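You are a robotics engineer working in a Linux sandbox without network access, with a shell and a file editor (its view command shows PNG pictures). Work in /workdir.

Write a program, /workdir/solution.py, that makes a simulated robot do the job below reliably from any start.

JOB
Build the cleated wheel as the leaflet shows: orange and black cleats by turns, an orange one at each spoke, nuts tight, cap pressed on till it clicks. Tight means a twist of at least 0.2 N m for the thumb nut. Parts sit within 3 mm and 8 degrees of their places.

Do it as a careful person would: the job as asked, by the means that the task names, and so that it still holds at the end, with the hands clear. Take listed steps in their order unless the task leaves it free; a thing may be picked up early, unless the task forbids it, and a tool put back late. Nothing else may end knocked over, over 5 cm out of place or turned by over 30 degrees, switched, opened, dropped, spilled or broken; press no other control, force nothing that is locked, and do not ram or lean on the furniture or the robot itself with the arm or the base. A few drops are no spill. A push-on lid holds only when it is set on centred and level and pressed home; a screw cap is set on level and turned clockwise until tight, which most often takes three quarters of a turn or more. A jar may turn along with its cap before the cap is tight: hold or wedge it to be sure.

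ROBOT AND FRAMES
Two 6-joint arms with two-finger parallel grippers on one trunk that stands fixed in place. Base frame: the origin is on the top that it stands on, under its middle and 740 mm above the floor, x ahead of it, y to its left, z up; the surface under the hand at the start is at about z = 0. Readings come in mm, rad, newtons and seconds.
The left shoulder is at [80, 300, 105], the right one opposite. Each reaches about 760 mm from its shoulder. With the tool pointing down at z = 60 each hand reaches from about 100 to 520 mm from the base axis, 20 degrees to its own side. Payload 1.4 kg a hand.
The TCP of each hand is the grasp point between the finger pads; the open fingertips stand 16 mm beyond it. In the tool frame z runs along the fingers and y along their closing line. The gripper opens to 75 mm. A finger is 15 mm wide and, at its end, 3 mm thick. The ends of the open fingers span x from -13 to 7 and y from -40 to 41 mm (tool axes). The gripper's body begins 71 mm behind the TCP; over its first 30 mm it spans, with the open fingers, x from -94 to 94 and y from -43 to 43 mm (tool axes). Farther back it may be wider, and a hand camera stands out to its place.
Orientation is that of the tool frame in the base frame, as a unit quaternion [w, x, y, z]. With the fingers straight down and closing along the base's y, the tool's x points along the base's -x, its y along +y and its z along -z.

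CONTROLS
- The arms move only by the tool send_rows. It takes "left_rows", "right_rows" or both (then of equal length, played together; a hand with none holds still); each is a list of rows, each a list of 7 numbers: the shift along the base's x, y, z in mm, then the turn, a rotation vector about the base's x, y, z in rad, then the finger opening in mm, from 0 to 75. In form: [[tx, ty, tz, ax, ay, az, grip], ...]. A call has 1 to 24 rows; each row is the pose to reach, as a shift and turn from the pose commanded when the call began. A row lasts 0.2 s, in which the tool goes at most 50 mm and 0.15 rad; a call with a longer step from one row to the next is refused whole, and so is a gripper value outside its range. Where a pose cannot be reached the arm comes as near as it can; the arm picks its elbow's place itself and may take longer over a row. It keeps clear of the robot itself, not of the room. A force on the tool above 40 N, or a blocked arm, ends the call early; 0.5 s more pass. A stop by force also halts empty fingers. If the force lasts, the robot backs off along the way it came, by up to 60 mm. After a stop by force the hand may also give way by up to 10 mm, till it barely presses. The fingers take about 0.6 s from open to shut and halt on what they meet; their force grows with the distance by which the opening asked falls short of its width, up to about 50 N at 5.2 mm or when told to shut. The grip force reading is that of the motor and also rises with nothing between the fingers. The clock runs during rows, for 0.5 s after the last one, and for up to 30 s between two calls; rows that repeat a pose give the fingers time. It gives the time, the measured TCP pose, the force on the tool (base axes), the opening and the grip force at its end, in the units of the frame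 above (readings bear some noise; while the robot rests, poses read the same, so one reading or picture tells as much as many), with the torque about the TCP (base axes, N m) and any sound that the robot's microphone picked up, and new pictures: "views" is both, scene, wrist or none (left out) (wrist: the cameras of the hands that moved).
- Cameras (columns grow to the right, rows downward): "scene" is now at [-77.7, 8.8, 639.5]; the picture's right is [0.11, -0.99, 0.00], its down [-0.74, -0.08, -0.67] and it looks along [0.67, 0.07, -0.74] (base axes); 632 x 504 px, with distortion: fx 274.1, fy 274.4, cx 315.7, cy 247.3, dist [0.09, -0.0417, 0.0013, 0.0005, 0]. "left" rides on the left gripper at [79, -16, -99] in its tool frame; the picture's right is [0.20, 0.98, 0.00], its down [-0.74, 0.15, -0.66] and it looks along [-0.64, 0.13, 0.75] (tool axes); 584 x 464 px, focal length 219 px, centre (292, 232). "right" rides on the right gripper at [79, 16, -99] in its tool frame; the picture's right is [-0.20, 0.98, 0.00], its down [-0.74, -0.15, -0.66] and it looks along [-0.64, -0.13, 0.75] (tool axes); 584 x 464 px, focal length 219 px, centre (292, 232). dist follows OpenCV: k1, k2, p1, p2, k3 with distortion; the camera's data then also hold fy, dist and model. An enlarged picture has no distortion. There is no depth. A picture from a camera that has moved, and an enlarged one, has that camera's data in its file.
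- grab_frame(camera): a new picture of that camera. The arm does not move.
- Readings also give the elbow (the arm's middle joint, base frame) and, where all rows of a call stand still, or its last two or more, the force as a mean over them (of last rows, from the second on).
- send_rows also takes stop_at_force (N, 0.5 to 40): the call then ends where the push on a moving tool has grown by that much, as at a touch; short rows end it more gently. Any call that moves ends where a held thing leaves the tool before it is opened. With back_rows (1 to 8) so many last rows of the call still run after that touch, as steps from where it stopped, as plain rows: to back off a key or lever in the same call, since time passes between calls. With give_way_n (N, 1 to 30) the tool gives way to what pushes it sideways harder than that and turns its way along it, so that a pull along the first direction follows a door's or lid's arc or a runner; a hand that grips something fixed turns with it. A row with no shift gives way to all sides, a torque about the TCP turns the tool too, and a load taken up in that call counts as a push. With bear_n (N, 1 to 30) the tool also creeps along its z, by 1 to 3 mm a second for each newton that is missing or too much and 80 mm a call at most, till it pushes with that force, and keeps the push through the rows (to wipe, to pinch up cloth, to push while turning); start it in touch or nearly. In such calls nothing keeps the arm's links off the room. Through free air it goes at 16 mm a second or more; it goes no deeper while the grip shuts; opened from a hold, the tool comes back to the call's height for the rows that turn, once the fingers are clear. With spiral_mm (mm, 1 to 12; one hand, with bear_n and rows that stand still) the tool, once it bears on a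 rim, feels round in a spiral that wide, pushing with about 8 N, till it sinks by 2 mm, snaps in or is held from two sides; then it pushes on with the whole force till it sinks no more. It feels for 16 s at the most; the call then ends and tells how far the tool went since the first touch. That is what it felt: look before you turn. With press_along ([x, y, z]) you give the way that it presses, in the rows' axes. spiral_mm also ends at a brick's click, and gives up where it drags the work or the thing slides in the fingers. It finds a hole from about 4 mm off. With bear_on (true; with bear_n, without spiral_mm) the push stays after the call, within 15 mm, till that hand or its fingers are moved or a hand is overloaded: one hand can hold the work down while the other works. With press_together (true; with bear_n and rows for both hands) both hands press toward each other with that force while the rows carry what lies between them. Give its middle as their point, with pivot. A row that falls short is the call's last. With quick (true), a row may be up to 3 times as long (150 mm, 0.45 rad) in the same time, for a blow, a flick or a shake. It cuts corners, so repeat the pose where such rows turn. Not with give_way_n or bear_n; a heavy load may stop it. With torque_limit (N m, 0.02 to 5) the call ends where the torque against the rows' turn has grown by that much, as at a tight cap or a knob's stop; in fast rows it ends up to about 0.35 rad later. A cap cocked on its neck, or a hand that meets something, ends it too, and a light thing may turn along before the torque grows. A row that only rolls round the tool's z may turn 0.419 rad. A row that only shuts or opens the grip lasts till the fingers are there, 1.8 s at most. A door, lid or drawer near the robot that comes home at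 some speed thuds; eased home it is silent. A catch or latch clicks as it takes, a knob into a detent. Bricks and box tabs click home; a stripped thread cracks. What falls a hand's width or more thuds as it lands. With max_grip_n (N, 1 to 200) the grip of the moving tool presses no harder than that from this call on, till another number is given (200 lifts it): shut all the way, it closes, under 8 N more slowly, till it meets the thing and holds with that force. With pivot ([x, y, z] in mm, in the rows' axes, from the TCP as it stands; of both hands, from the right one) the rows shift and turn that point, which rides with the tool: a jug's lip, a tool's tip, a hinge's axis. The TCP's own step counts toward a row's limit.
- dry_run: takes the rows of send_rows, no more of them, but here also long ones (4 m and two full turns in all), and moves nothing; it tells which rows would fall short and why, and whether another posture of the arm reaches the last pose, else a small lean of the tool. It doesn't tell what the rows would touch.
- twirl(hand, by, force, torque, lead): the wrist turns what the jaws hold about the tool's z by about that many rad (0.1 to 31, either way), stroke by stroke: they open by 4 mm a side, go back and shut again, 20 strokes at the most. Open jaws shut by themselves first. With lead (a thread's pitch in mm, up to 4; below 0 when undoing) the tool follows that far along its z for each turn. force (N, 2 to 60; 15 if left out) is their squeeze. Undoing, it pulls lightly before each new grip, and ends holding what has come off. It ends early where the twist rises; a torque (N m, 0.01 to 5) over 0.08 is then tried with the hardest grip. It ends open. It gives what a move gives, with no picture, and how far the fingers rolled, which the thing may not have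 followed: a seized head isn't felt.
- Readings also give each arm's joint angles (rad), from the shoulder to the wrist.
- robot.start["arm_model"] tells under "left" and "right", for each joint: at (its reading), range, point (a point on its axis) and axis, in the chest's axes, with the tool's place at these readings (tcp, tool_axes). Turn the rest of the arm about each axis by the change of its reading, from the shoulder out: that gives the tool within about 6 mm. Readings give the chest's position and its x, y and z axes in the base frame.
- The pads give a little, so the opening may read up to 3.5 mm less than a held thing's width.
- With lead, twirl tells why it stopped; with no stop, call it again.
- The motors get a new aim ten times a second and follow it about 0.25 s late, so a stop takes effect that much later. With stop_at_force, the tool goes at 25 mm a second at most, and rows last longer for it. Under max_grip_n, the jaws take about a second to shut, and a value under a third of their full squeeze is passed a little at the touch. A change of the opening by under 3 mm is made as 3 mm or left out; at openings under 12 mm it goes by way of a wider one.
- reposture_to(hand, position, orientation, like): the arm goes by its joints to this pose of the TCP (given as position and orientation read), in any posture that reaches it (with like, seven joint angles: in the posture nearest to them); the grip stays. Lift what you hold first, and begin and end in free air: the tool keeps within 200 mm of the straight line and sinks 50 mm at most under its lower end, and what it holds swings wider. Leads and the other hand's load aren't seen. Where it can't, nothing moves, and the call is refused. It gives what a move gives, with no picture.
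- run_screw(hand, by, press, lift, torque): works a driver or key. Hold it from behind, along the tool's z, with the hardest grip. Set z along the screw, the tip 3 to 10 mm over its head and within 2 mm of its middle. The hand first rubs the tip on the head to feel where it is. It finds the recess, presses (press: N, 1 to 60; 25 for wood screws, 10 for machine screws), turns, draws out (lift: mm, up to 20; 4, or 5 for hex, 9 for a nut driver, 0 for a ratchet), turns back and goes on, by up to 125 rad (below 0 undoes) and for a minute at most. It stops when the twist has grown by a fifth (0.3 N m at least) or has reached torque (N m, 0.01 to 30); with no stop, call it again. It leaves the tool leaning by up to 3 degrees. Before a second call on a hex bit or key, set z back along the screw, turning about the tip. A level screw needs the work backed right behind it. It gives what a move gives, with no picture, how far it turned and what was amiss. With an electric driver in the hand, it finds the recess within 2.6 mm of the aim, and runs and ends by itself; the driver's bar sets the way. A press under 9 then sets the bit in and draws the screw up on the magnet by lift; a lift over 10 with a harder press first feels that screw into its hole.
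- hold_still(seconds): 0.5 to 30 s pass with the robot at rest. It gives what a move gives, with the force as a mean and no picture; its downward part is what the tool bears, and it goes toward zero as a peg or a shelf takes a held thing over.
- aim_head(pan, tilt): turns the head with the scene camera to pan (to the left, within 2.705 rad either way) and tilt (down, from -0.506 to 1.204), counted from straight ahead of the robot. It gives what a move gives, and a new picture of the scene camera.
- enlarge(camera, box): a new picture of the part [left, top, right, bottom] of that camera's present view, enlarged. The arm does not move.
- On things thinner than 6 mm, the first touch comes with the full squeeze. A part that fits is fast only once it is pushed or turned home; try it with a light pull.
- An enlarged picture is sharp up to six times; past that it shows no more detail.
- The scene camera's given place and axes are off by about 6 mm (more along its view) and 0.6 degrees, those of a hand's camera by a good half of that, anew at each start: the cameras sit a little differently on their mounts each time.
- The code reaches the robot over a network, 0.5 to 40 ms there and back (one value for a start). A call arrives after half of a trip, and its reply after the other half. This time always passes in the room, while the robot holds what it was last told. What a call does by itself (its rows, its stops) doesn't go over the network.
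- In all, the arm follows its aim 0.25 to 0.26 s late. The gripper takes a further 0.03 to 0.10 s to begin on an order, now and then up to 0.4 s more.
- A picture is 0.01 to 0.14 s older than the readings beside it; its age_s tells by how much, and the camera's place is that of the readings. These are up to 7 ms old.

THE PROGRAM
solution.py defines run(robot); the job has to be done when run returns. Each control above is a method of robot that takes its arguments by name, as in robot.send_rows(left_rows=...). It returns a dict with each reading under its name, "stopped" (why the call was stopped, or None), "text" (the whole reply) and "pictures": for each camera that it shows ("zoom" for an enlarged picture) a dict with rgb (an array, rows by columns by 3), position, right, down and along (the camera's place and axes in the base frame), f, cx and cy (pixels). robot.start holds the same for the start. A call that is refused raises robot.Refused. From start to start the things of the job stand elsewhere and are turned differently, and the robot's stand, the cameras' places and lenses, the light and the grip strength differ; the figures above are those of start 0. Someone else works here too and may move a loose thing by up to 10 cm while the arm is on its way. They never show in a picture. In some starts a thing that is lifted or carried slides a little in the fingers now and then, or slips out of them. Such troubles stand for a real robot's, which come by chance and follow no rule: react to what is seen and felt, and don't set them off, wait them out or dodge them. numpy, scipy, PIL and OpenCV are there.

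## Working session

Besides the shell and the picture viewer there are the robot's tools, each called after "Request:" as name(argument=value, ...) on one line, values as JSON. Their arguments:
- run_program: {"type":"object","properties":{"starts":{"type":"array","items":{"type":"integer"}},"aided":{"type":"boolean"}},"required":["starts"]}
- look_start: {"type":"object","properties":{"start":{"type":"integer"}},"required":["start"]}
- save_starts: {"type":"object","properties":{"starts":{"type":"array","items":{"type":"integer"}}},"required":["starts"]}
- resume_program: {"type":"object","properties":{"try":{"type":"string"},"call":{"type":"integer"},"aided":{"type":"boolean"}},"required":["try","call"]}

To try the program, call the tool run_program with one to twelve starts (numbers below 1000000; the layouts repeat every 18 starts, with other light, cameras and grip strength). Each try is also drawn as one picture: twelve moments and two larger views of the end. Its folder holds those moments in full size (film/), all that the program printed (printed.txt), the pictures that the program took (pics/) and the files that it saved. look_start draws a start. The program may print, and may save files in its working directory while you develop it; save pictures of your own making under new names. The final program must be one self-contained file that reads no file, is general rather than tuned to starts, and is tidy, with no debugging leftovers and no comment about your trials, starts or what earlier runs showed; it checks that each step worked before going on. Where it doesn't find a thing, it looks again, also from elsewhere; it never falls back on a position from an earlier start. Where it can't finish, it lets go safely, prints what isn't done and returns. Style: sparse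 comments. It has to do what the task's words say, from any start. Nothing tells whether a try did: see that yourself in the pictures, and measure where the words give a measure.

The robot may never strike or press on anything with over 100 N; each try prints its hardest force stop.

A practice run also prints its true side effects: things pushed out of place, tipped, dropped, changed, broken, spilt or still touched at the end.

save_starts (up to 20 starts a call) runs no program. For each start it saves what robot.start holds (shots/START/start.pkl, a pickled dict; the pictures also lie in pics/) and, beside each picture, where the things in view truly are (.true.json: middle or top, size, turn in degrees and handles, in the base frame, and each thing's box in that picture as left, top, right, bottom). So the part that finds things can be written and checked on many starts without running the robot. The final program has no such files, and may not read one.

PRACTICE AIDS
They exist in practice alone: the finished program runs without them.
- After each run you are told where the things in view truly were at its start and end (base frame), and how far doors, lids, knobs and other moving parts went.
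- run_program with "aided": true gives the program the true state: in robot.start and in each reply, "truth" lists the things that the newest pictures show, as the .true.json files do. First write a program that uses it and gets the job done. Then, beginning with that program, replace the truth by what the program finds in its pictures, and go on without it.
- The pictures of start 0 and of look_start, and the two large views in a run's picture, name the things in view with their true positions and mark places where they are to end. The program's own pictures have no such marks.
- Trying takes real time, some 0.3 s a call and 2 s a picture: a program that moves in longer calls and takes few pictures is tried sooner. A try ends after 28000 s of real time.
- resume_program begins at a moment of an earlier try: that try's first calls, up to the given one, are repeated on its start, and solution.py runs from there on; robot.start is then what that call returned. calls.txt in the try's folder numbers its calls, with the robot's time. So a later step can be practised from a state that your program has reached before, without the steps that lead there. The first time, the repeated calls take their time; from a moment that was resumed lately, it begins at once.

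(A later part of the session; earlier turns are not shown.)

```bash
cd /workdir; cat p/5_arm.py p/7_paths.py
```

```text
# ---------------------------------------------------------------- the arms

LOW = np.array([-2.583, -1.536, 0.035, -1.536, 0.035, -2.059])
HIGH = np.array([3.019, 2.059, 3.054, 1.536, 3.107, 2.059])
STIFFNESS = np.array([80, 80, 80, 10, 10, 10]) * 1000.0
FRICTION = np.array([6.5, 9, 8.5, 6, 7, 6]) / 1000
BACKLASH = 0.002
BEND = np.array([0, 7, 5, 7, 3, 0]) / 1000  # by which a level link hangs lower than its joint reads
SLACK = [0.6] * 3 + [0.0025] * 3
TCP_FROM_WRIST = np.array([44, 0, 166.3])
FINGER_BALLS = np.array([(3.5, 1.5, 13.5, 2.5), (-3.5, 1.5, 13.5, 2.5), (3, 2.5, 2, 3), (-6, 2.5, 2, 3), (-15, 2.5, 2, 3),
                         (1, 4, -14, 4.5), (-13, 4, -14, 4.5), (-27, 4, -14, 4.5), (-2, 8, -33, 8), (-22, 8, -33, 8),
                         (-41, 8, -33, 8), (-6, 12, -55, 13), (-28, 12, -55, 13), (-50, 12, -55, 13)])
HAND_BALLS = np.vstack([lattice((-78, -45, -12), (-27, 0, 27), [-87], [17]),
                        [(-44, 0, -125, 38), (-44, 0, -170, 38), (20, 0, -125, 14), (45, 0, -118, 14), (84, 0, -106, 30)]])
WRIST_BALLS = np.array([(74, 0, 70, 40), (30, 0, 30, 36)])
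FOREARM_BALLS = np.array([(245, 0, 60, 50), *lattice((196, 147, 98), [0], [55], [42]), (45, 0, 40, 52), (0, 0, 0, 52)])
UPPER_ARM_BALLS = lattice([0], [0], (211, 158, 106, 53), [42])
SHOULDER_RADIUS = 66
GUARDED = [(shift((60, -300, 0)), (42, 110, 60, 0)), (shift((60, 300, 0)), (42, 110, 60, 0)),
           (turn(Y, -0.38), (48, 31, 500, 0)), (up(0), (0, 0, 46, 72))]


class Arm:
    """An arm with soft joints. Its angles and poses are the true ones, as far as the belief knows them."""

    def __init__(self, robot, belief, name):
        self.robot, self.belief, self.name = robot, belief, name
        self.sign = 1 if name == 'right' else -1
        self.base = np.array([60, -300 * self.sign, 105])
        self.mount = Frame(belief, shift(self.base) @ turn(Y, -0.015), [15, 15, 15, 0.005, 0.008, 0.012])
        self.offsets, self.bends = belief.add([0, 0.012, 0.01, 0.045, 0.035, 0.06]), belief.add(0.6 * BEND)
        self.slack = belief.add(SLACK)
        self.reply, self.q, self.play, self.snapped = {}, None, 0.0, False
        self.read(robot.start)
        self.aim = self.as_read(self.q)
        self.sag, self.opening, self.held, self.mishaps = np.zeros(6), 75.0, None, []
        self.eye = Eye(robot, belief, name, [3.5] * 3 + [0.005] * 3, self)
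        belief.update(self.at, self.aim, covariance([2, 2, 2, 1, 1, 1]))

    def chain(self, q, mount=None):
        """The frames of the six joints, each turning about its own axis in axes(), and of the tool."""
        steps = [(0, 0, 0), (20, 0, 0), (0, 0, 264), (245, 0, 60), (74, 0, 0), (0, 0, 0)]
        turns = np.moveaxis(q - np.array([0, 0, 1, 0, 1, 0]) * np.pi / 2, -1, 0)
        links = [shift(step) @ turn(axis, angle) for step, axis, angle in zip(steps, self.axes(), turns)]
        links[0] = (self.mount.at() if mount is None else mount) @ links[0]
        return list(itertools.accumulate(links + [turn(Y, np.pi / 2) @ shift(TCP_FROM_WRIST)], np.matmul))

    def as_read(self, q):
        return self.chain(q, shift(self.base))[-1]

    def axes(self):
        return [Z * self.sign, Y, Y, Y, -Z * self.sign, X * self.sign]

    def solve(self, T, mount=None):
        """The joint angles for tool poses and the room left to the joints' ends, below zero where out of reach."""
        T = inv(self.mount.at() if mount is None else mount) @ T
        x, y, z = np.moveaxis(T[..., :3, 3] - T[..., :3, :3] @ TCP_FROM_WRIST, -1, 0)
        azimuth = np.arctan2(y, x)
        M = turn(Z, -azimuth) @ T @ turn(Y, -np.pi / 2)
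        pitch = np.arctan2(-M[..., 2, 0], M[..., 0, 0])
        yaw, roll = np.arcsin(np.clip(M[..., 1, 0], -1, 1)), np.arctan2(-M[..., 1, 2], M[..., 1, 1])
        r, h = np.hypot(x, y) - 20 - 74 * np.cos(pitch), z + 74 * np.sin(pitch)
        upper, fore, span = 264, np.hypot(245, 60), np.clip(np.hypot(r, h), 20, 516)
        shoulder = np.arctan2(r, h) - np.arccos((upper ** 2 + span ** 2 - fore ** 2) / (2 * upper * span))
        bend = np.arccos((span ** 2 - upper ** 2 - fore ** 2) / (2 * upper * fore))
        elbow = bend + np.arctan2(60, 245)
        q = np.stack([azimuth * self.sign, shoulder, elbow, pitch - shoulder - elbow + np.pi / 2,
                      np.pi / 2 - yaw * self.sign, roll * self.sign], -1)
        as_read = q - self.error(q, self.belief.x)
        return q, np.minimum(np.minimum(as_read - LOW, HIGH - as_read).min(-1), bend - 0.3)

    def reach(self, T):
        """The joint angles for a tool pose, leaned or else shifted outward by as little as the joints' ends allow."""
        outward = unit((T[:3, 3] - self.base) * (1, 1, 0))
        for shifts in ([0], np.arange(5, 150, 10)):
            out, lean = lattice(shifts, np.arange(0, 1.2, 0.03)).T
            R = rot(np.outer(lean, np.cross(outward, Z))) @ T[:3, :3]
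            q, room = self.solve(pose(R, T[:3, 3] + np.outer(out, outward)))
            if room.max() > 0.012:
                return q[np.argmax(room > 0.012)]
        raise Trouble(f'the {self.name} arm cannot reach')

    def dread(self, q):
        """How near the postures are to those at which something went wrong."""
        return sum((np.exp(-6 * ((q - bad) ** 2).sum(-1)) for bad in self.mishaps), np.zeros(len(q)))

    def error(self, q, x):
        """By how much the true joint angles exceed their readings."""
        lever = np.concatenate([0 * q[..., :1], np.sin(np.cumsum(q[..., 1:4], -1)), np.cos(q[..., 4:])], -1)
        return x[..., self.offsets] + (BEND + x[..., self.bends]) * lever

    def joints(self, x=None):
        return self.q + self.error(self.q, self.belief.x if x is None else x) - np.eye(6)[0] * self.play * BACKLASH

    def at(self, x=None):
        x = self.belief.x if x is None else x
        return self.chain(self.joints(x), self.mount.at(x))[-1] @ twist(x[..., self.slack])

    def balls(self, q, opening):
        """Centres and radii of balls that cover the fingers, the hand, the wrist, the forearm and, last, the upper arm."""
        frames = self.chain(q)
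        finger = FINGER_BALLS[:, :3] + np.multiply.outer(opening, Y / 2)[..., None, :]
        centres = [apply(frames[-1], P) for P in (finger, finger * (1, -1, 1), HAND_BALLS[:, :3])]
        links = [WRIST_BALLS, FOREARM_BALLS, UPPER_ARM_BALLS]
        centres += [apply(frame, balls[:, :3]) for frame, balls in zip(frames[3:0:-1], links)]
        return np.concatenate(centres, -2), np.vstack([FINGER_BALLS, FINGER_BALLS, HAND_BALLS, *links])[:, 3]

    def guarded(self):
        """The solids that the robot keeps the hand out of, counting it as wide open."""
        return [(self.mount.at() @ shift(-self.base) @ T, size) for T, size in GUARDED]

    def fingers(self):
        gap = self.reading('opening') / 2
        return [pose(np.array([X, Z, side * Y]).T, side * gap * Y) for side in (1, -1)]

    def reading(self, name):
        return np.array(self.reply[f'{self.name}_{name}'], float)

    def read(self, reply):
        self.reply.update({key: value for key, value in reply.items() if key != 'pictures'})
        self.snapped |= 'snap' in reply['text']
        rounded = self.as_read(np.delete(self.reading('joint angles'), 2))
        q = self.solve(pose(rounded[:3, :3], self.reading('position')), shift(self.base))[0]
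        if self.q is not None:
            self.play = np.clip(self.play + (q - self.q)[0] / BACKLASH, -1, 1)
            self.belief.fade(self.slack, 0.985 * np.exp(-norm(q - self.q)), SLACK)
        self.q = q

    def rows(self, poses):
        turns = rotvec(poses[:, :3, :3] @ self.aim[:3, :3].T)
        for last, this in zip(turns, turns[1:]):
            if norm(this - last) > np.pi:
                this -= 2 * np.pi * unit(this)
        return {f'{self.name}_rows': np.c_[(poses - self.aim)[:, :3, 3], turns, [self.opening] * len(poses)].tolist()}

    def send(self, poses, **options):
        path = [self.aim]
        for T in poses:
            last = path[-1]
            step, swing = (T - last)[:3, 3], rotvec(T[:3, :3] @ last[:3, :3].T)
            pieces = int(max(norm(step) / 48, norm(swing) / (0.4 if options.get('quick') else 0.125))) + 1
            path += [pose(rot(swing * k) @ last[:3, :3], last[:3, 3] + step * k) for k in np.arange(1, pieces + 1) / pieces]
        for first in range(1, len(path), 20):
            part = np.array(path[first:first + 20])
            reply = self.robot.send_rows(**self.rows(part), **options)
            self.read(reply)
            self.aim = part[-1]
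            why = reply['stopped'] or ', '.join(words for words in ('out of reach', 'leant on something') if words in reply['text'])
            if why:
                self.resume()
                raise Trouble(f'the {self.name} arm stopped: {why}')

    def yielding(self, q, force, moment=(0, 0, 0)):
        """How far the joints give under a force and moment on the TCP."""
        frames = self.chain(q)
        return np.array([(F[:3, :3] @ axis) @ (np.cross((frames[-1] - F)[:3, 3], force) + 1000 * np.array(moment))
                         for F, axis in zip(frames, self.axes())]) / STIFFNESS

    def droop(self, q, push=0):
        return self.sag + self.yielding(q, Z * ((self.held.shape.weight if self.held else 0) - push))

    def resume(self):
        """After a stop the robot has changed the commanded pose; this makes it a known one again."""
        self.aim = self.as_read(self.q - self.yielding(self.q, self.reading('contact_force'), self.reading('moment')))
        for rise in (0, 20, 50):
            q = self.reach(up(rise) @ self.at())
            aim = self.as_read(q - self.error(q, self.belief.x) + self.sag)
            quaternion = np.roll(Rotation.from_matrix(aim[:3, :3]).as_quat(), 1)
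            with contextlib.suppress(self.robot.Refused):
                self.read(self.robot.reposture_to(hand=self.name, position=aim[:3, 3].tolist(), orientation=quaternion.tolist(),
                                                  like=self.reading('joint angles').tolist()))
                self.aim = aim
                return

    def commands(self, waypoints, speed=200, push=0, rate=0.55):
        """The poses to ask for on a way through joint waypoints, leading each joint by its friction."""
        start = self.joints()
        q = dense([start, *waypoints], 12)
        T = self.chain(q)[-1]
        steps = untwist(inv(T[:-1]) @ T[1:])
        rows = np.r_[0, np.cumsum(5 * np.maximum(norm(steps[:, :3], axis=1) / speed, norm(steps[:, 3:], axis=1) / rate) + 1e-9)]
        n = np.arange(int(rows[-1]) + 3)
        pace = np.cumsum(np.minimum(np.minimum(n, n[::-1]) + 1, 3))
        q = np.array([np.interp(pace / pace[-1] * rows[-1], rows, joint) for joint in q.T]).T
        way = np.clip(np.diff(q, axis=0, prepend=[start]) / 1e-4, -1, 1)
        return self.as_read(np.clip(q - self.error(q, self.belief.x) + self.droop(q[-1], push) + FRICTION * way, LOW, HIGH))

    def rehearse(self, waypoints):
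        """What the robot has to say against a way."""
        poses = self.commands(waypoints)
        try:
            return self.robot.dry_run(**self.rows(poses[np.linspace(0, len(poses) - 1, 24).astype(int)]))['text']
        except self.robot.Refused:
            return 'would fall short'

    def may_take(self, T):
        return 'no clear posture' not in self.rehearse([self.reach(T)])

    def follow(self, waypoints, speed=200, push=None, rate=0.55):
        """Moves through joint waypoints. push is a downward force, where the tool is in touch."""
        self.send(self.commands(waypoints, speed, push or 0, rate), quick=rate > 0.6)
        if push is None:
            self.sag = np.clip(self.sag + 0.12 * np.clip(waypoints[-1] - self.joints(), -0.02, 0.02), -0.06, 0.06)

    def glide(self, T, speed=80, push=None):
        """Moves the tool to a pose in a straight line."""
        here = self.at()
        way = untwist(inv(here) @ T)
        shares = np.linspace(0, 1, int(norm(way[:3]) / 10) + 2)[1:]
        unslack = inv(twist(self.belief.x[self.slack]))
        self.follow([self.reach(here @ twist(share * way) @ unslack) for share in shares], speed, push)

    def creep(self, T, point, tolerance):
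        """Edges the tool toward a pose till a point of it is within the tolerance sideways.

        Every command lands a little off, so each joint is led up to its breakaway in small steps.
        """
        unslack = inv(twist(self.belief.x[self.slack]))
        lead = np.zeros(6)
        for _ in range(8):
            here = self.at()
            gap = (apply(T, point) - apply(here, point))[0]
            if norm(gap[:2]) < tolerance and abs(gap[2]) < 2.5:
                break
            step = self.solve(shift(gap * (1, 1, abs(gap[2]) > 2)) @ here @ unslack)[0] - self.joints()
            way = np.sign(step) * (abs(step) > tolerance / 600)
            lead = np.where(lead * way > 0, lead + 0.15 * way, 0.45 * way)
            self.send([self.as_read(self.q + self.droop(self.q) + 0.6 * step + lead * FRICTION)])

    def relax(self):
        way = untwist(inv(self.aim) @ self.as_read(self.q + self.sag))
        self.send(self.aim @ twist(np.outer(np.linspace(0.2, 1, 5), way)))

    def holding(self):
        return self.held.seen_from(self)()

    def carry(self, T, speed=80, push=None):
        self.glide(T @ inv(self.holding()), speed, push)

    def grip(self, opening, force=200):
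        self.opening = float(np.clip(opening, 0, 75))
        self.send([self.aim] * 3, max_grip_n=force)
# ---------------------------------------------------------------- getting about

MARGIN = 25.0
GUARD = 20.0  # the robot keeps its arms about this far apart
RESTING = [2.5, 2.5, 0.7, 0.04, 0.04, 0.08]
LOCATED = [1, 1, 1, 0.03, 0.03, 0.04]


class Workspace(Scene):
    """Moves the arms without touching anything."""

    def solids(self, skip=None, floor=-2.0):
        solids = placed(self.known(skip)) + [(up(floor - 1000), (9000, 9000, 1000, 0))]
        robot = inv(self.table)[:3, 3]
        for way in (X, -X, Y, -Y):
            edge = abs(way[:2]) @ self.table_half
            if edge - robot @ way > 300:
                solids.append((self.table @ shift(way * (edge + 2000)), (2000, 2000, 2000, 0)))
        return solids

    def obstacles(self, arm):
        """What a travelling arm keeps off: the solids, the other arm and the layer in which unseen things may lie."""
        other = self.other(arm)
        centres, radii = other.balls(other.joints(), other.opening)
        own = arm.guarded() + [(other.at() @ shift((-44, 0, -45)), (50, 50, 70, GUARD))]
        own += [(shift(centre), (0, 0, r, r + GUARD)) for centre, r in zip(centres, radii) if r > 20]
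        return self.solids(floor=30 if self.stand.found else SPINDLE_TOP) + own

    def other(self, arm):
        return self.arms[arm is self.arms[0]]

    def nearest_arm(self, point):
        return min(self.arms, key=lambda arm: norm(point - arm.base))

    @staticmethod
    def clearance(arm, q, opening, solids, load=np.zeros((0, 3))):
        """How far the fingers with their load, and the rest of the arm, are from the nearest solid, per posture."""
        centres, radii = arm.balls(q, opening)
        upper_arm, fingers = centres[:, -4:], len(load) + 2 * len(FINGER_BALLS)
        centres = np.concatenate([apply(arm.chain(q)[-1], load), centres[:, :-4]], 1)
        gaps = norm(centres[:, :, None] - upper_arm[:, None], axis=3).min(2) - 45
        gaps[:, -4:] = np.inf
        gaps = np.minimum(gaps, distances(centres, solids, 85)) - np.r_[np.zeros(len(load)), radii[:-4]]
        return gaps[:, :fingers].min(1), gaps[:, fingers:].min(1)

    def travel(self, arm, goal):
        start, solids = arm.joints(), self.obstacles(arm)
        load = apply(arm.holding(), arm.held.shape.corners) if arm.held else np.zeros((0, 3))
        opening = max(arm.opening, arm.reading('opening'))

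        def drawn_back(q, rise, pull, aside=0):
            T = arm.chain(q)[-1]
            inward = unit((arm.base - T[:3, 3]) * (1, 1, 0))
            with contextlib.suppress(Trouble):
                return arm.reach(shift(rise * Z + pull * inward + aside * np.cross(Z, inward)) @ T)
            return q

        def batches():
            yield 1, [[]]
            ends = [(drawn_back(start, *way), drawn_back(goal, *way)) for way in lattice((0, 30, 70, 120), (0, 70, 150))]
            yield 1, [vias for a, b in ends for vias in ([a], [b], [a, b])]
            for tolerance in (10, 20, 1000):
                ways = RANDOM.uniform((-20, -100, -60), (250, 250, 60), (50, 2, 3))
                yield tolerance, [[drawn_back(start, *a), drawn_back(goal, *b)] for a, b in ways]

        def judge(vias):
            q = dense([start, *vias, goal], 24)
            gap = np.minimum(*self.clearance(arm, q, opening, solids, load))
            far = np.r_[0, np.cumsum(norm(np.diff(q, axis=0) * (300, 300, 300, 150, 150, 80), axis=1))]
            need = np.minimum(MARGIN, np.minimum(gap[0] + 0.2 * far, gap[-1] + 0.2 * (far[-1] - far)) - 3)
            lack = np.maximum(need - gap, 0).max() if gap.min() > min(gap[0], gap[-1], 8) - 4 else np.inf
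            return far[-1] + 100 * lack, lack, vias

        routes = []
        for tolerance, batch in batches():
            routes = sorted([*routes, *map(judge, batch)], key=lambda route: (route[1] > tolerance, route[0]))
            for _ in range(min(6, sum(lack <= tolerance for _, lack, _ in routes))):
                way = [*routes.pop(0)[2], goal]
                if 'fall short' not in arm.rehearse(way):
                    return arm.follow(way)
        arm.mishaps.append(goal)
        raise NoWay(f'no clear way for the {arm.name} arm')

    def park(self, arm, azimuth=0.0, coming=()):
        """Folds the arm up over its base, facing near the azimuth (outward is positive), clear of the other's postures."""
        other = self.other(arm)
        aside, lean = lattice(np.arange(-1.2, 2.3 - azimuth, 0.2), (0, -0.4, 0.5)).T
        q = np.array([(-azimuth - a, b - 0.35, 1.45 - b, 1.45, np.pi / 2, 0) for a, b in zip(aside, lean)])
        gap = np.minimum(*self.clearance(arm, q, 75, self.obstacles(arm)))
        merit = np.minimum(gap, MARGIN + 3) - abs(aside) - abs(lean)
        for posture in (other.joints(), *coming):
            apart = norm(arm.balls(q, 75)[0][:, :, None] - other.balls(posture, 75)[0], axis=3).min(2)
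            merit += 0.05 * np.minimum(apart, 150).sum(1) + 0.3 * np.minimum(apart.min(1), 150)
        if norm(q[merit.argmax()] - arm.joints()) > 0.25:
            self.travel(arm, q[merit.argmax()])

    def make_room(self, arm, postures=()):
        with contextlib.suppress(Trouble):
            self.park(self.other(arm), 0.3, postures)

    def go(self, arm, goal):
        self.make_room(arm, [goal])
        self.travel(arm, goal)

    def park_both(self, azimuth=0.0):
        for arm in sorted(self.arms, key=lambda arm: arm.at()[2, 3]):
            self.park(arm, azimuth)

    def face(self, arm, point, distance, roll=0.0, slant=(0, 0)):
        """Brings the hand's camera to where it sees a point beyond the fingertips, its sight slanting outward and aside."""
        self.make_room(arm)
        outward = unit((point - arm.base) * (1, 1, 0))
        aside = np.cross(Z, outward)
        lean, side, yaw, factor = lattice(np.arange(-0.2, 1.3, 0.2), np.arange(-0.75, 0.8, 0.25), angles(18), (1, 1.3, 1.7)).T
        R = (turn(aside, -lean) @ turn(outward, side) @ turn(Z, yaw) @ turn(Y, np.pi))[:, :3, :3]
        rays = R @ ((-0.34, 0, 0.94) if any(slant) else (-0.23, 0, 0.97)) * (distance * factor)[:, None]
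        q, room = arm.solve(pose(R, point - rays - R @ arm.eye.local[:3, 3]))
        askew = norm(unit(rays) - unit(slant @ np.array([outward, aside]) - Z), axis=1)
        cost = abs(q[:, 5] - roll) + (8 if any(slant) else 2) * askew + 2 * factor + abs(side)
        order = np.argsort(np.where(room > 0.05, cost, np.inf))[:min(400, (room > 0.05).sum())]
        if len(order):
            sight = distances(point - rays[order, None] * np.linspace(0.12, 1, 30)[:, None], self.solids(self.stand))
            cost[order] += 3 * (sight.min(1) < 0)
            order = order[np.minimum(*self.clearance(arm, q[order], 75, self.obstacles(arm))) > MARGIN]
        for goal in q[order[np.argsort(cost[order])[:30:10]]]:
            with contextlib.suppress(Trouble):
                arm.opening = 75.0
                self.travel(arm, goal)
                return True
        return False

    def calibrate(self, arm):
        """Learns the arm's errors from views of the stand."""
        for roll in (0, 1.3, -1.3):
            if self.face(arm, self.stand.middle(), 250, roll) and self.look(arm.eye, self.stand):
                self.look(arm.eye, self.stand)
        self.park(arm)

    def shoot(self, eye, point, radius):
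        view = eye.zoom(point, radius)
        self.measure(view, eye, self.stand)
        self.measure(view, eye, self.rack, NUDGED)
        balls = [ball for arm in self.arms for ball in zip(*arm.balls(arm.joints(), arm.reading('opening')))]
        return Shot(view, eye.at(), [(shift(at), (0, 0, r, r)) for at, r in balls if norm(at - eye.at()[:3, 3]) > 80])

    def scan(self, point, radius):
        """Pictures of a place from the head and from all round. Parts that they do not show in place count as lost."""
        arm, shots = self.nearest_arm(point), [self.shoot(self.head, point, radius)]
        for slant in ((0, 0.65), (0.7, 0), (0, -0.65), (-0.3, 0)):
            if self.face(arm, point, 145 + radius, 0, slant):
                shots.append(self.shoot(arm.eye, point, radius))
        for shot in shots:
            shot.furnish(self.known())
        for part in self.parts:
            if part.found and not part.seat and not part.shape.big and norm(part.middle() - point) < radius + 15:
                seen = sum(shot.sees(apply(part.at(), part.shape.body))[2].sum() for shot in shots)
                if seen > 60 and fit_all(part.shape, part.at(), shots)[0] < 0.28:
                    self.note('KNOCKED', part.shape.name, part.middle().round())
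                    part.lose()
        return shots

    def locate(self, part, point, radius):
        """Finds the pose of a part that lies anyhow within a radius of a point."""
        shots, hints = [], []
        for least in (0.15, 0.25):
            shots += self.scan(point, radius)
            for shot in shots:
                shot.furnish(self.known())
            merit, support, T = Hull(part.shape, shots, self.known(), point, radius).best(hints)
            self.note('HULL', part.shape, shots, point, radius, merit, support, T)
            if merit < least:
                return
            point, radius, hints = apply(T, part.shape.middle)[0], part.shape.reach + 25, [T]
        if support > 0.42:
            part.put(inv(self.stand.at()) @ T, LOCATED, self.stand)
            part.found = True

    def find_fallen(self, part, eye, view, tried):
        shape, camera = BEARING if part.shape is BLACK else part.shape, eye.at()
        colour = shape.colours[0][0]
        pattern = [(colour, 10, np.vstack([circle(shape.reach * share) for share in (0.15, 0.9 if shape.big else 0.4)])),
                   ('not ' + colour, 10, circle(shape.reach + 14))]
        points = []
        for T in spots(view, camera, pattern, [0], self.open_view(view, eye, lookalikes(shape) + [ORANGE, NUT, CAP]), 2):
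            ray = np.linspace(T[:3, 3] + 10 * Z, camera[:3, 3], 150)[:100]
            points.append(ray[self.in_sight(view, eye, ray).argmax()])
        for point in points:
            if not part.found and point[2] < 140 and sum(norm(point - other) < 25 for other in tried) < 2:
                tried.append(point)
                self.locate(part, point, part.shape.reach + 35)

    def search(self, parts):
        """Looks for parts with the head, round where they were lost, and then wherever the table has been seen least."""
        within = (abs(apply(inv(self.table), GRID)[..., :2]) < self.table_half - 40).all(2)
        likely = np.exp(-norm(GRID - (parts[0] if parts[0].lost else self.stand).middle(), axis=2) / 400)
        unseen = likely * within * (np.min([norm(GRID - arm.base, axis=2) for arm in self.arms], 0) < 550)
        unseen[distances(GRID + Z, self.solids(floor=-100)) < 5] = 0
        tried = []
        for azimuth, haunts in [(0, parts[:1]), (1.0, [self.rack, self.stand])] + [(None, [])] * 16:
            if all(part.found for part in parts):
                return
            eyes = [self.head]
            if azimuth is None:
                point = GRID[cheapest(-cv2.GaussianBlur(unseen, (0, 0), 8) * (unseen > 0))]
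                unseen[norm(GRID - point, axis=2) < 80] *= 0.3
                arm = self.nearest_arm(point)
                eyes = [arm.eye, self.head] * self.face(arm, point, 280)
            else:
                self.park_both(azimuth)
            for eye in eyes:
                view = eye.whole()
                unseen *= 1 - 0.7 * overhead(view, eye.at(), self.open_view(view, eye, SHAPES), 10)
                for part in parts:
                    if not part.found and (part.shape.big or not part.lost):
                        self.find(part, eye, view)
                    if not part.found and part.lost:
                        self.find_fallen(part, eye, view, tried)
            for haunt in haunts:
                if parts[0].lost and not parts[0].found:
                    self.locate(parts[0], np.r_[haunt.middle()[:2], 20], 115)
        if not all(part.found for part in parts):
            raise Trouble('cannot find the ' + ', '.join(part.shape.name for part in parts if not part.found))

    def survey(self):
        for part in (self.leaflet, *self.nuts):
            self.find(part, self.head, self.head.first)
        self.park_both()
        self.find(self.leaflet, self.head, self.head.whole())
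        self.search([self.leaflet, self.stand, self.drum])
        for arm in self.arms:
            self.calibrate(arm)
        self.search(self.parts[3:10])
```

```bash
cd /workdir; grep -h "TWISTS \[ *[0-9-]" runs/067*/log.txt runs/061*/log.txt runs/059*/log.txt | cut -c1-90 | awk '{ $1=""; $2=""; print }' | sed -E 's/ 0\./ ./g' | paste - - - | head -40; grep -h "STROKE" runs/067_start130/log.txt | head -12
```

```text
  [0.04 .03 .02 .02 .05 .04 .06 .03] 54.9	  [0.21 .27 .32 .31 .36 .31 .2 .33] 54.8	  [0.29 .33 .36 .2 .21 .29 .32 .33] 54.7
  [0.28 .28 .41 .39 .34 .23 .21 .32] 55.0	  [0.28 .29 .32 .35 .31 .37 .41 .27] 53.1	  [0.45 .26 .39 .41 .24 .32 .33 .35] 52.8
  [0.34 .31 .31 .37 .42 .37 .37 .31] 53.1	  [0.21 .36 .37 .32 .2 .23 .32 .27] 55.4	  [0.17 .38 .28 .48 .32 .26 .29 .29] 54.6
  [0.23 .25 .27 .31 .3 .37 .36 .23] 55.1	  [0.23 .26 .3 .38 .33 .35 .35 .41] 53.7	  [0.25 .4 .34 .35 .45 .35 .22 .24] 54.4
  [0.31 .27 .37 .38 .41 .23 .32 .36] 54.5	  [0.13 .22 .31 .34 .2 .3 .29 .26] 49.4	  [0.23 .18 .22 .33 .25 .27 .34 .35] 50.3
  [0.24 .12 .26 .3 .29 .31 .34 .15] 49.7	  [0.31 .31 .39 .38 .27 .28 .32 .45] 52.8	  [0.26 .34 .35 .29 .4 .42 .33 .24] 53.4
  [0.26 .4 .28 .34 .36 .37 .42 .29] 53.4	  [0.28 .32 .29 .33 .33 .3 .37 .37] 60.2	  [0.28 .36 .31 .42 .41 .4 .29 .42] 60.0
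  [0.29 .28 .42 .55 .39 .2 .3 .35] 60.6	  [0.19 .33 .35 .32 .32 .38 .32 .26] 49.8	  [ .02 .06 -0.02 . -0.03 .01 .06 .02] 49.6
  [0.23 .29 .32 .28 .35 .39 .25 .24] 50.7	  [0.21 .26 .22 .36 .34 .33 .37 .3 ] 50.2	  [0.37 .33 .34 .32 .31 .4 .32 .36] 55.3
  [0.31 .26 .41 .36 .34 .35 .28 .22] 56.1	  [0.33 .3 .3 .24 .43 .31 .33 .37] 56.1	  [0.28 .19 .41 .45 .29 .39 .51 .41] 59.0
  [0.36 .28 .27 .33 .36 .37 .34 .35] 58.7	  [0.27 .36 .35 .32 .35 .43 .37 .23] 59.2	  [0.3 .36 .38 .48 .38 .46 .48 .34] 57.7
  [0.4 .39 .36 .39 .43 .46 .34 .32] 58.2	  [0.24 .37 .26 .46 .41 .35 .5 .49] 57.8	  [0.24 .29 .29 .35 .34 .24 .3 .29] 51.0
  [0.28 .3 .34 .25 .25 .31 .28 .32] 51.4	  [0.23 .3 .28 .3 .34 .43 .2 .32] 50.8	  [0.23 .33 .28 .37 .29 .47 .36 .3 ] 55.7
  [0.28 .39 .4 .2 .29 .33 .3 .37] 56.0	  [0.22 .36 .42 .35 .31 .26 .34 .41] 56.1	  [0.26 .34 .39 .4 .39 .36 .34 .3 ] 55.3
  [0.26 .29 .36 .33 .36 .4 .4 .33] 55.5	  [0.11 .18 .27 .35 .38 .33 .19 .33] 54.7	  [0.27 .3 .21 .29 .42 .29 .36 .37] 54.0
  [0.29 .35 .29 .42 .39 .28 .35 .33] 53.8	  [0.26 .47 .39 .33 .22 .28 .35 .41] 54.2	  [0.2 .38 .29 .2 .31 .32 .25 .22] 52.8
  [0.27 .28 .28 .25 .19 .22 .32 .29] 53.0	  [0.23 .37 .3 .31 .32 .33 .17 .21] 53.0	  [0.26 .48 .27 .43 .45 .42 .42 .53] 60.0
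  [0.23 .35 .37 .47 .4 .41 .48 .43] 59.9	  [0.33 .33 .5 .53 .39 .39 .48 .46] 59.1	  [0.17 .3 .32 .36 .41 .29 .28 .38] 58.0
  [0.21 .24 .33 .34 .33 .4 .41 .28] 58.6	  [0.26 .3 .51 .4 .28 .31 .37 .33] 58.1	  [0.25 .36 .34 .39 .32 .23 .31 .35] 54.1
  [0.18 .26 .34 .4 .32 .41 .38 .17] 54.4	  [0.32 .33 .36 .3 .29 .31 .29 .32] 54.1	  [0.28 .4 .39 .37 .31 .33 .34 .29] 52.9
  [0.41 .29 .28 .32 .42 .39 .31 .24] 53.0	  [0.28 .31 .29 .37 .46 .36 .4 .38] 53.1	
[763] STROKE 49 [-0.05  0.01  0.04] 5.9
[767] STROKE 49 [ 0.05 -0.04  0.02] 5.2
[771] STROKE 49 [ 0.04 -0.06 -0.01] 4.6
[775] STROKE 49 [ 0.   -0.02  0.03] 3.9
[779] STROKE 49 [-0.05  0.09  0.02] 3.2
[783] STROKE 49 [-0.08  0.14  0.06] 2.6
[787] STROKE 49 [-0.06  0.12  0.02] 1.9
[791] STROKE 49 [-0.08  0.09  0.01] 1.2
[795] STROKE 49 [-0.07  0.05  0.06] 0.6
[799] STROKE 49 [ 0.   -0.02  0.2 ] -0.0
[853] STROKE 49 [-0.03  0.05  0.  ] 6.0
[857] STROKE 49 [ 0.05 -0.14  0.07] 5.3
```

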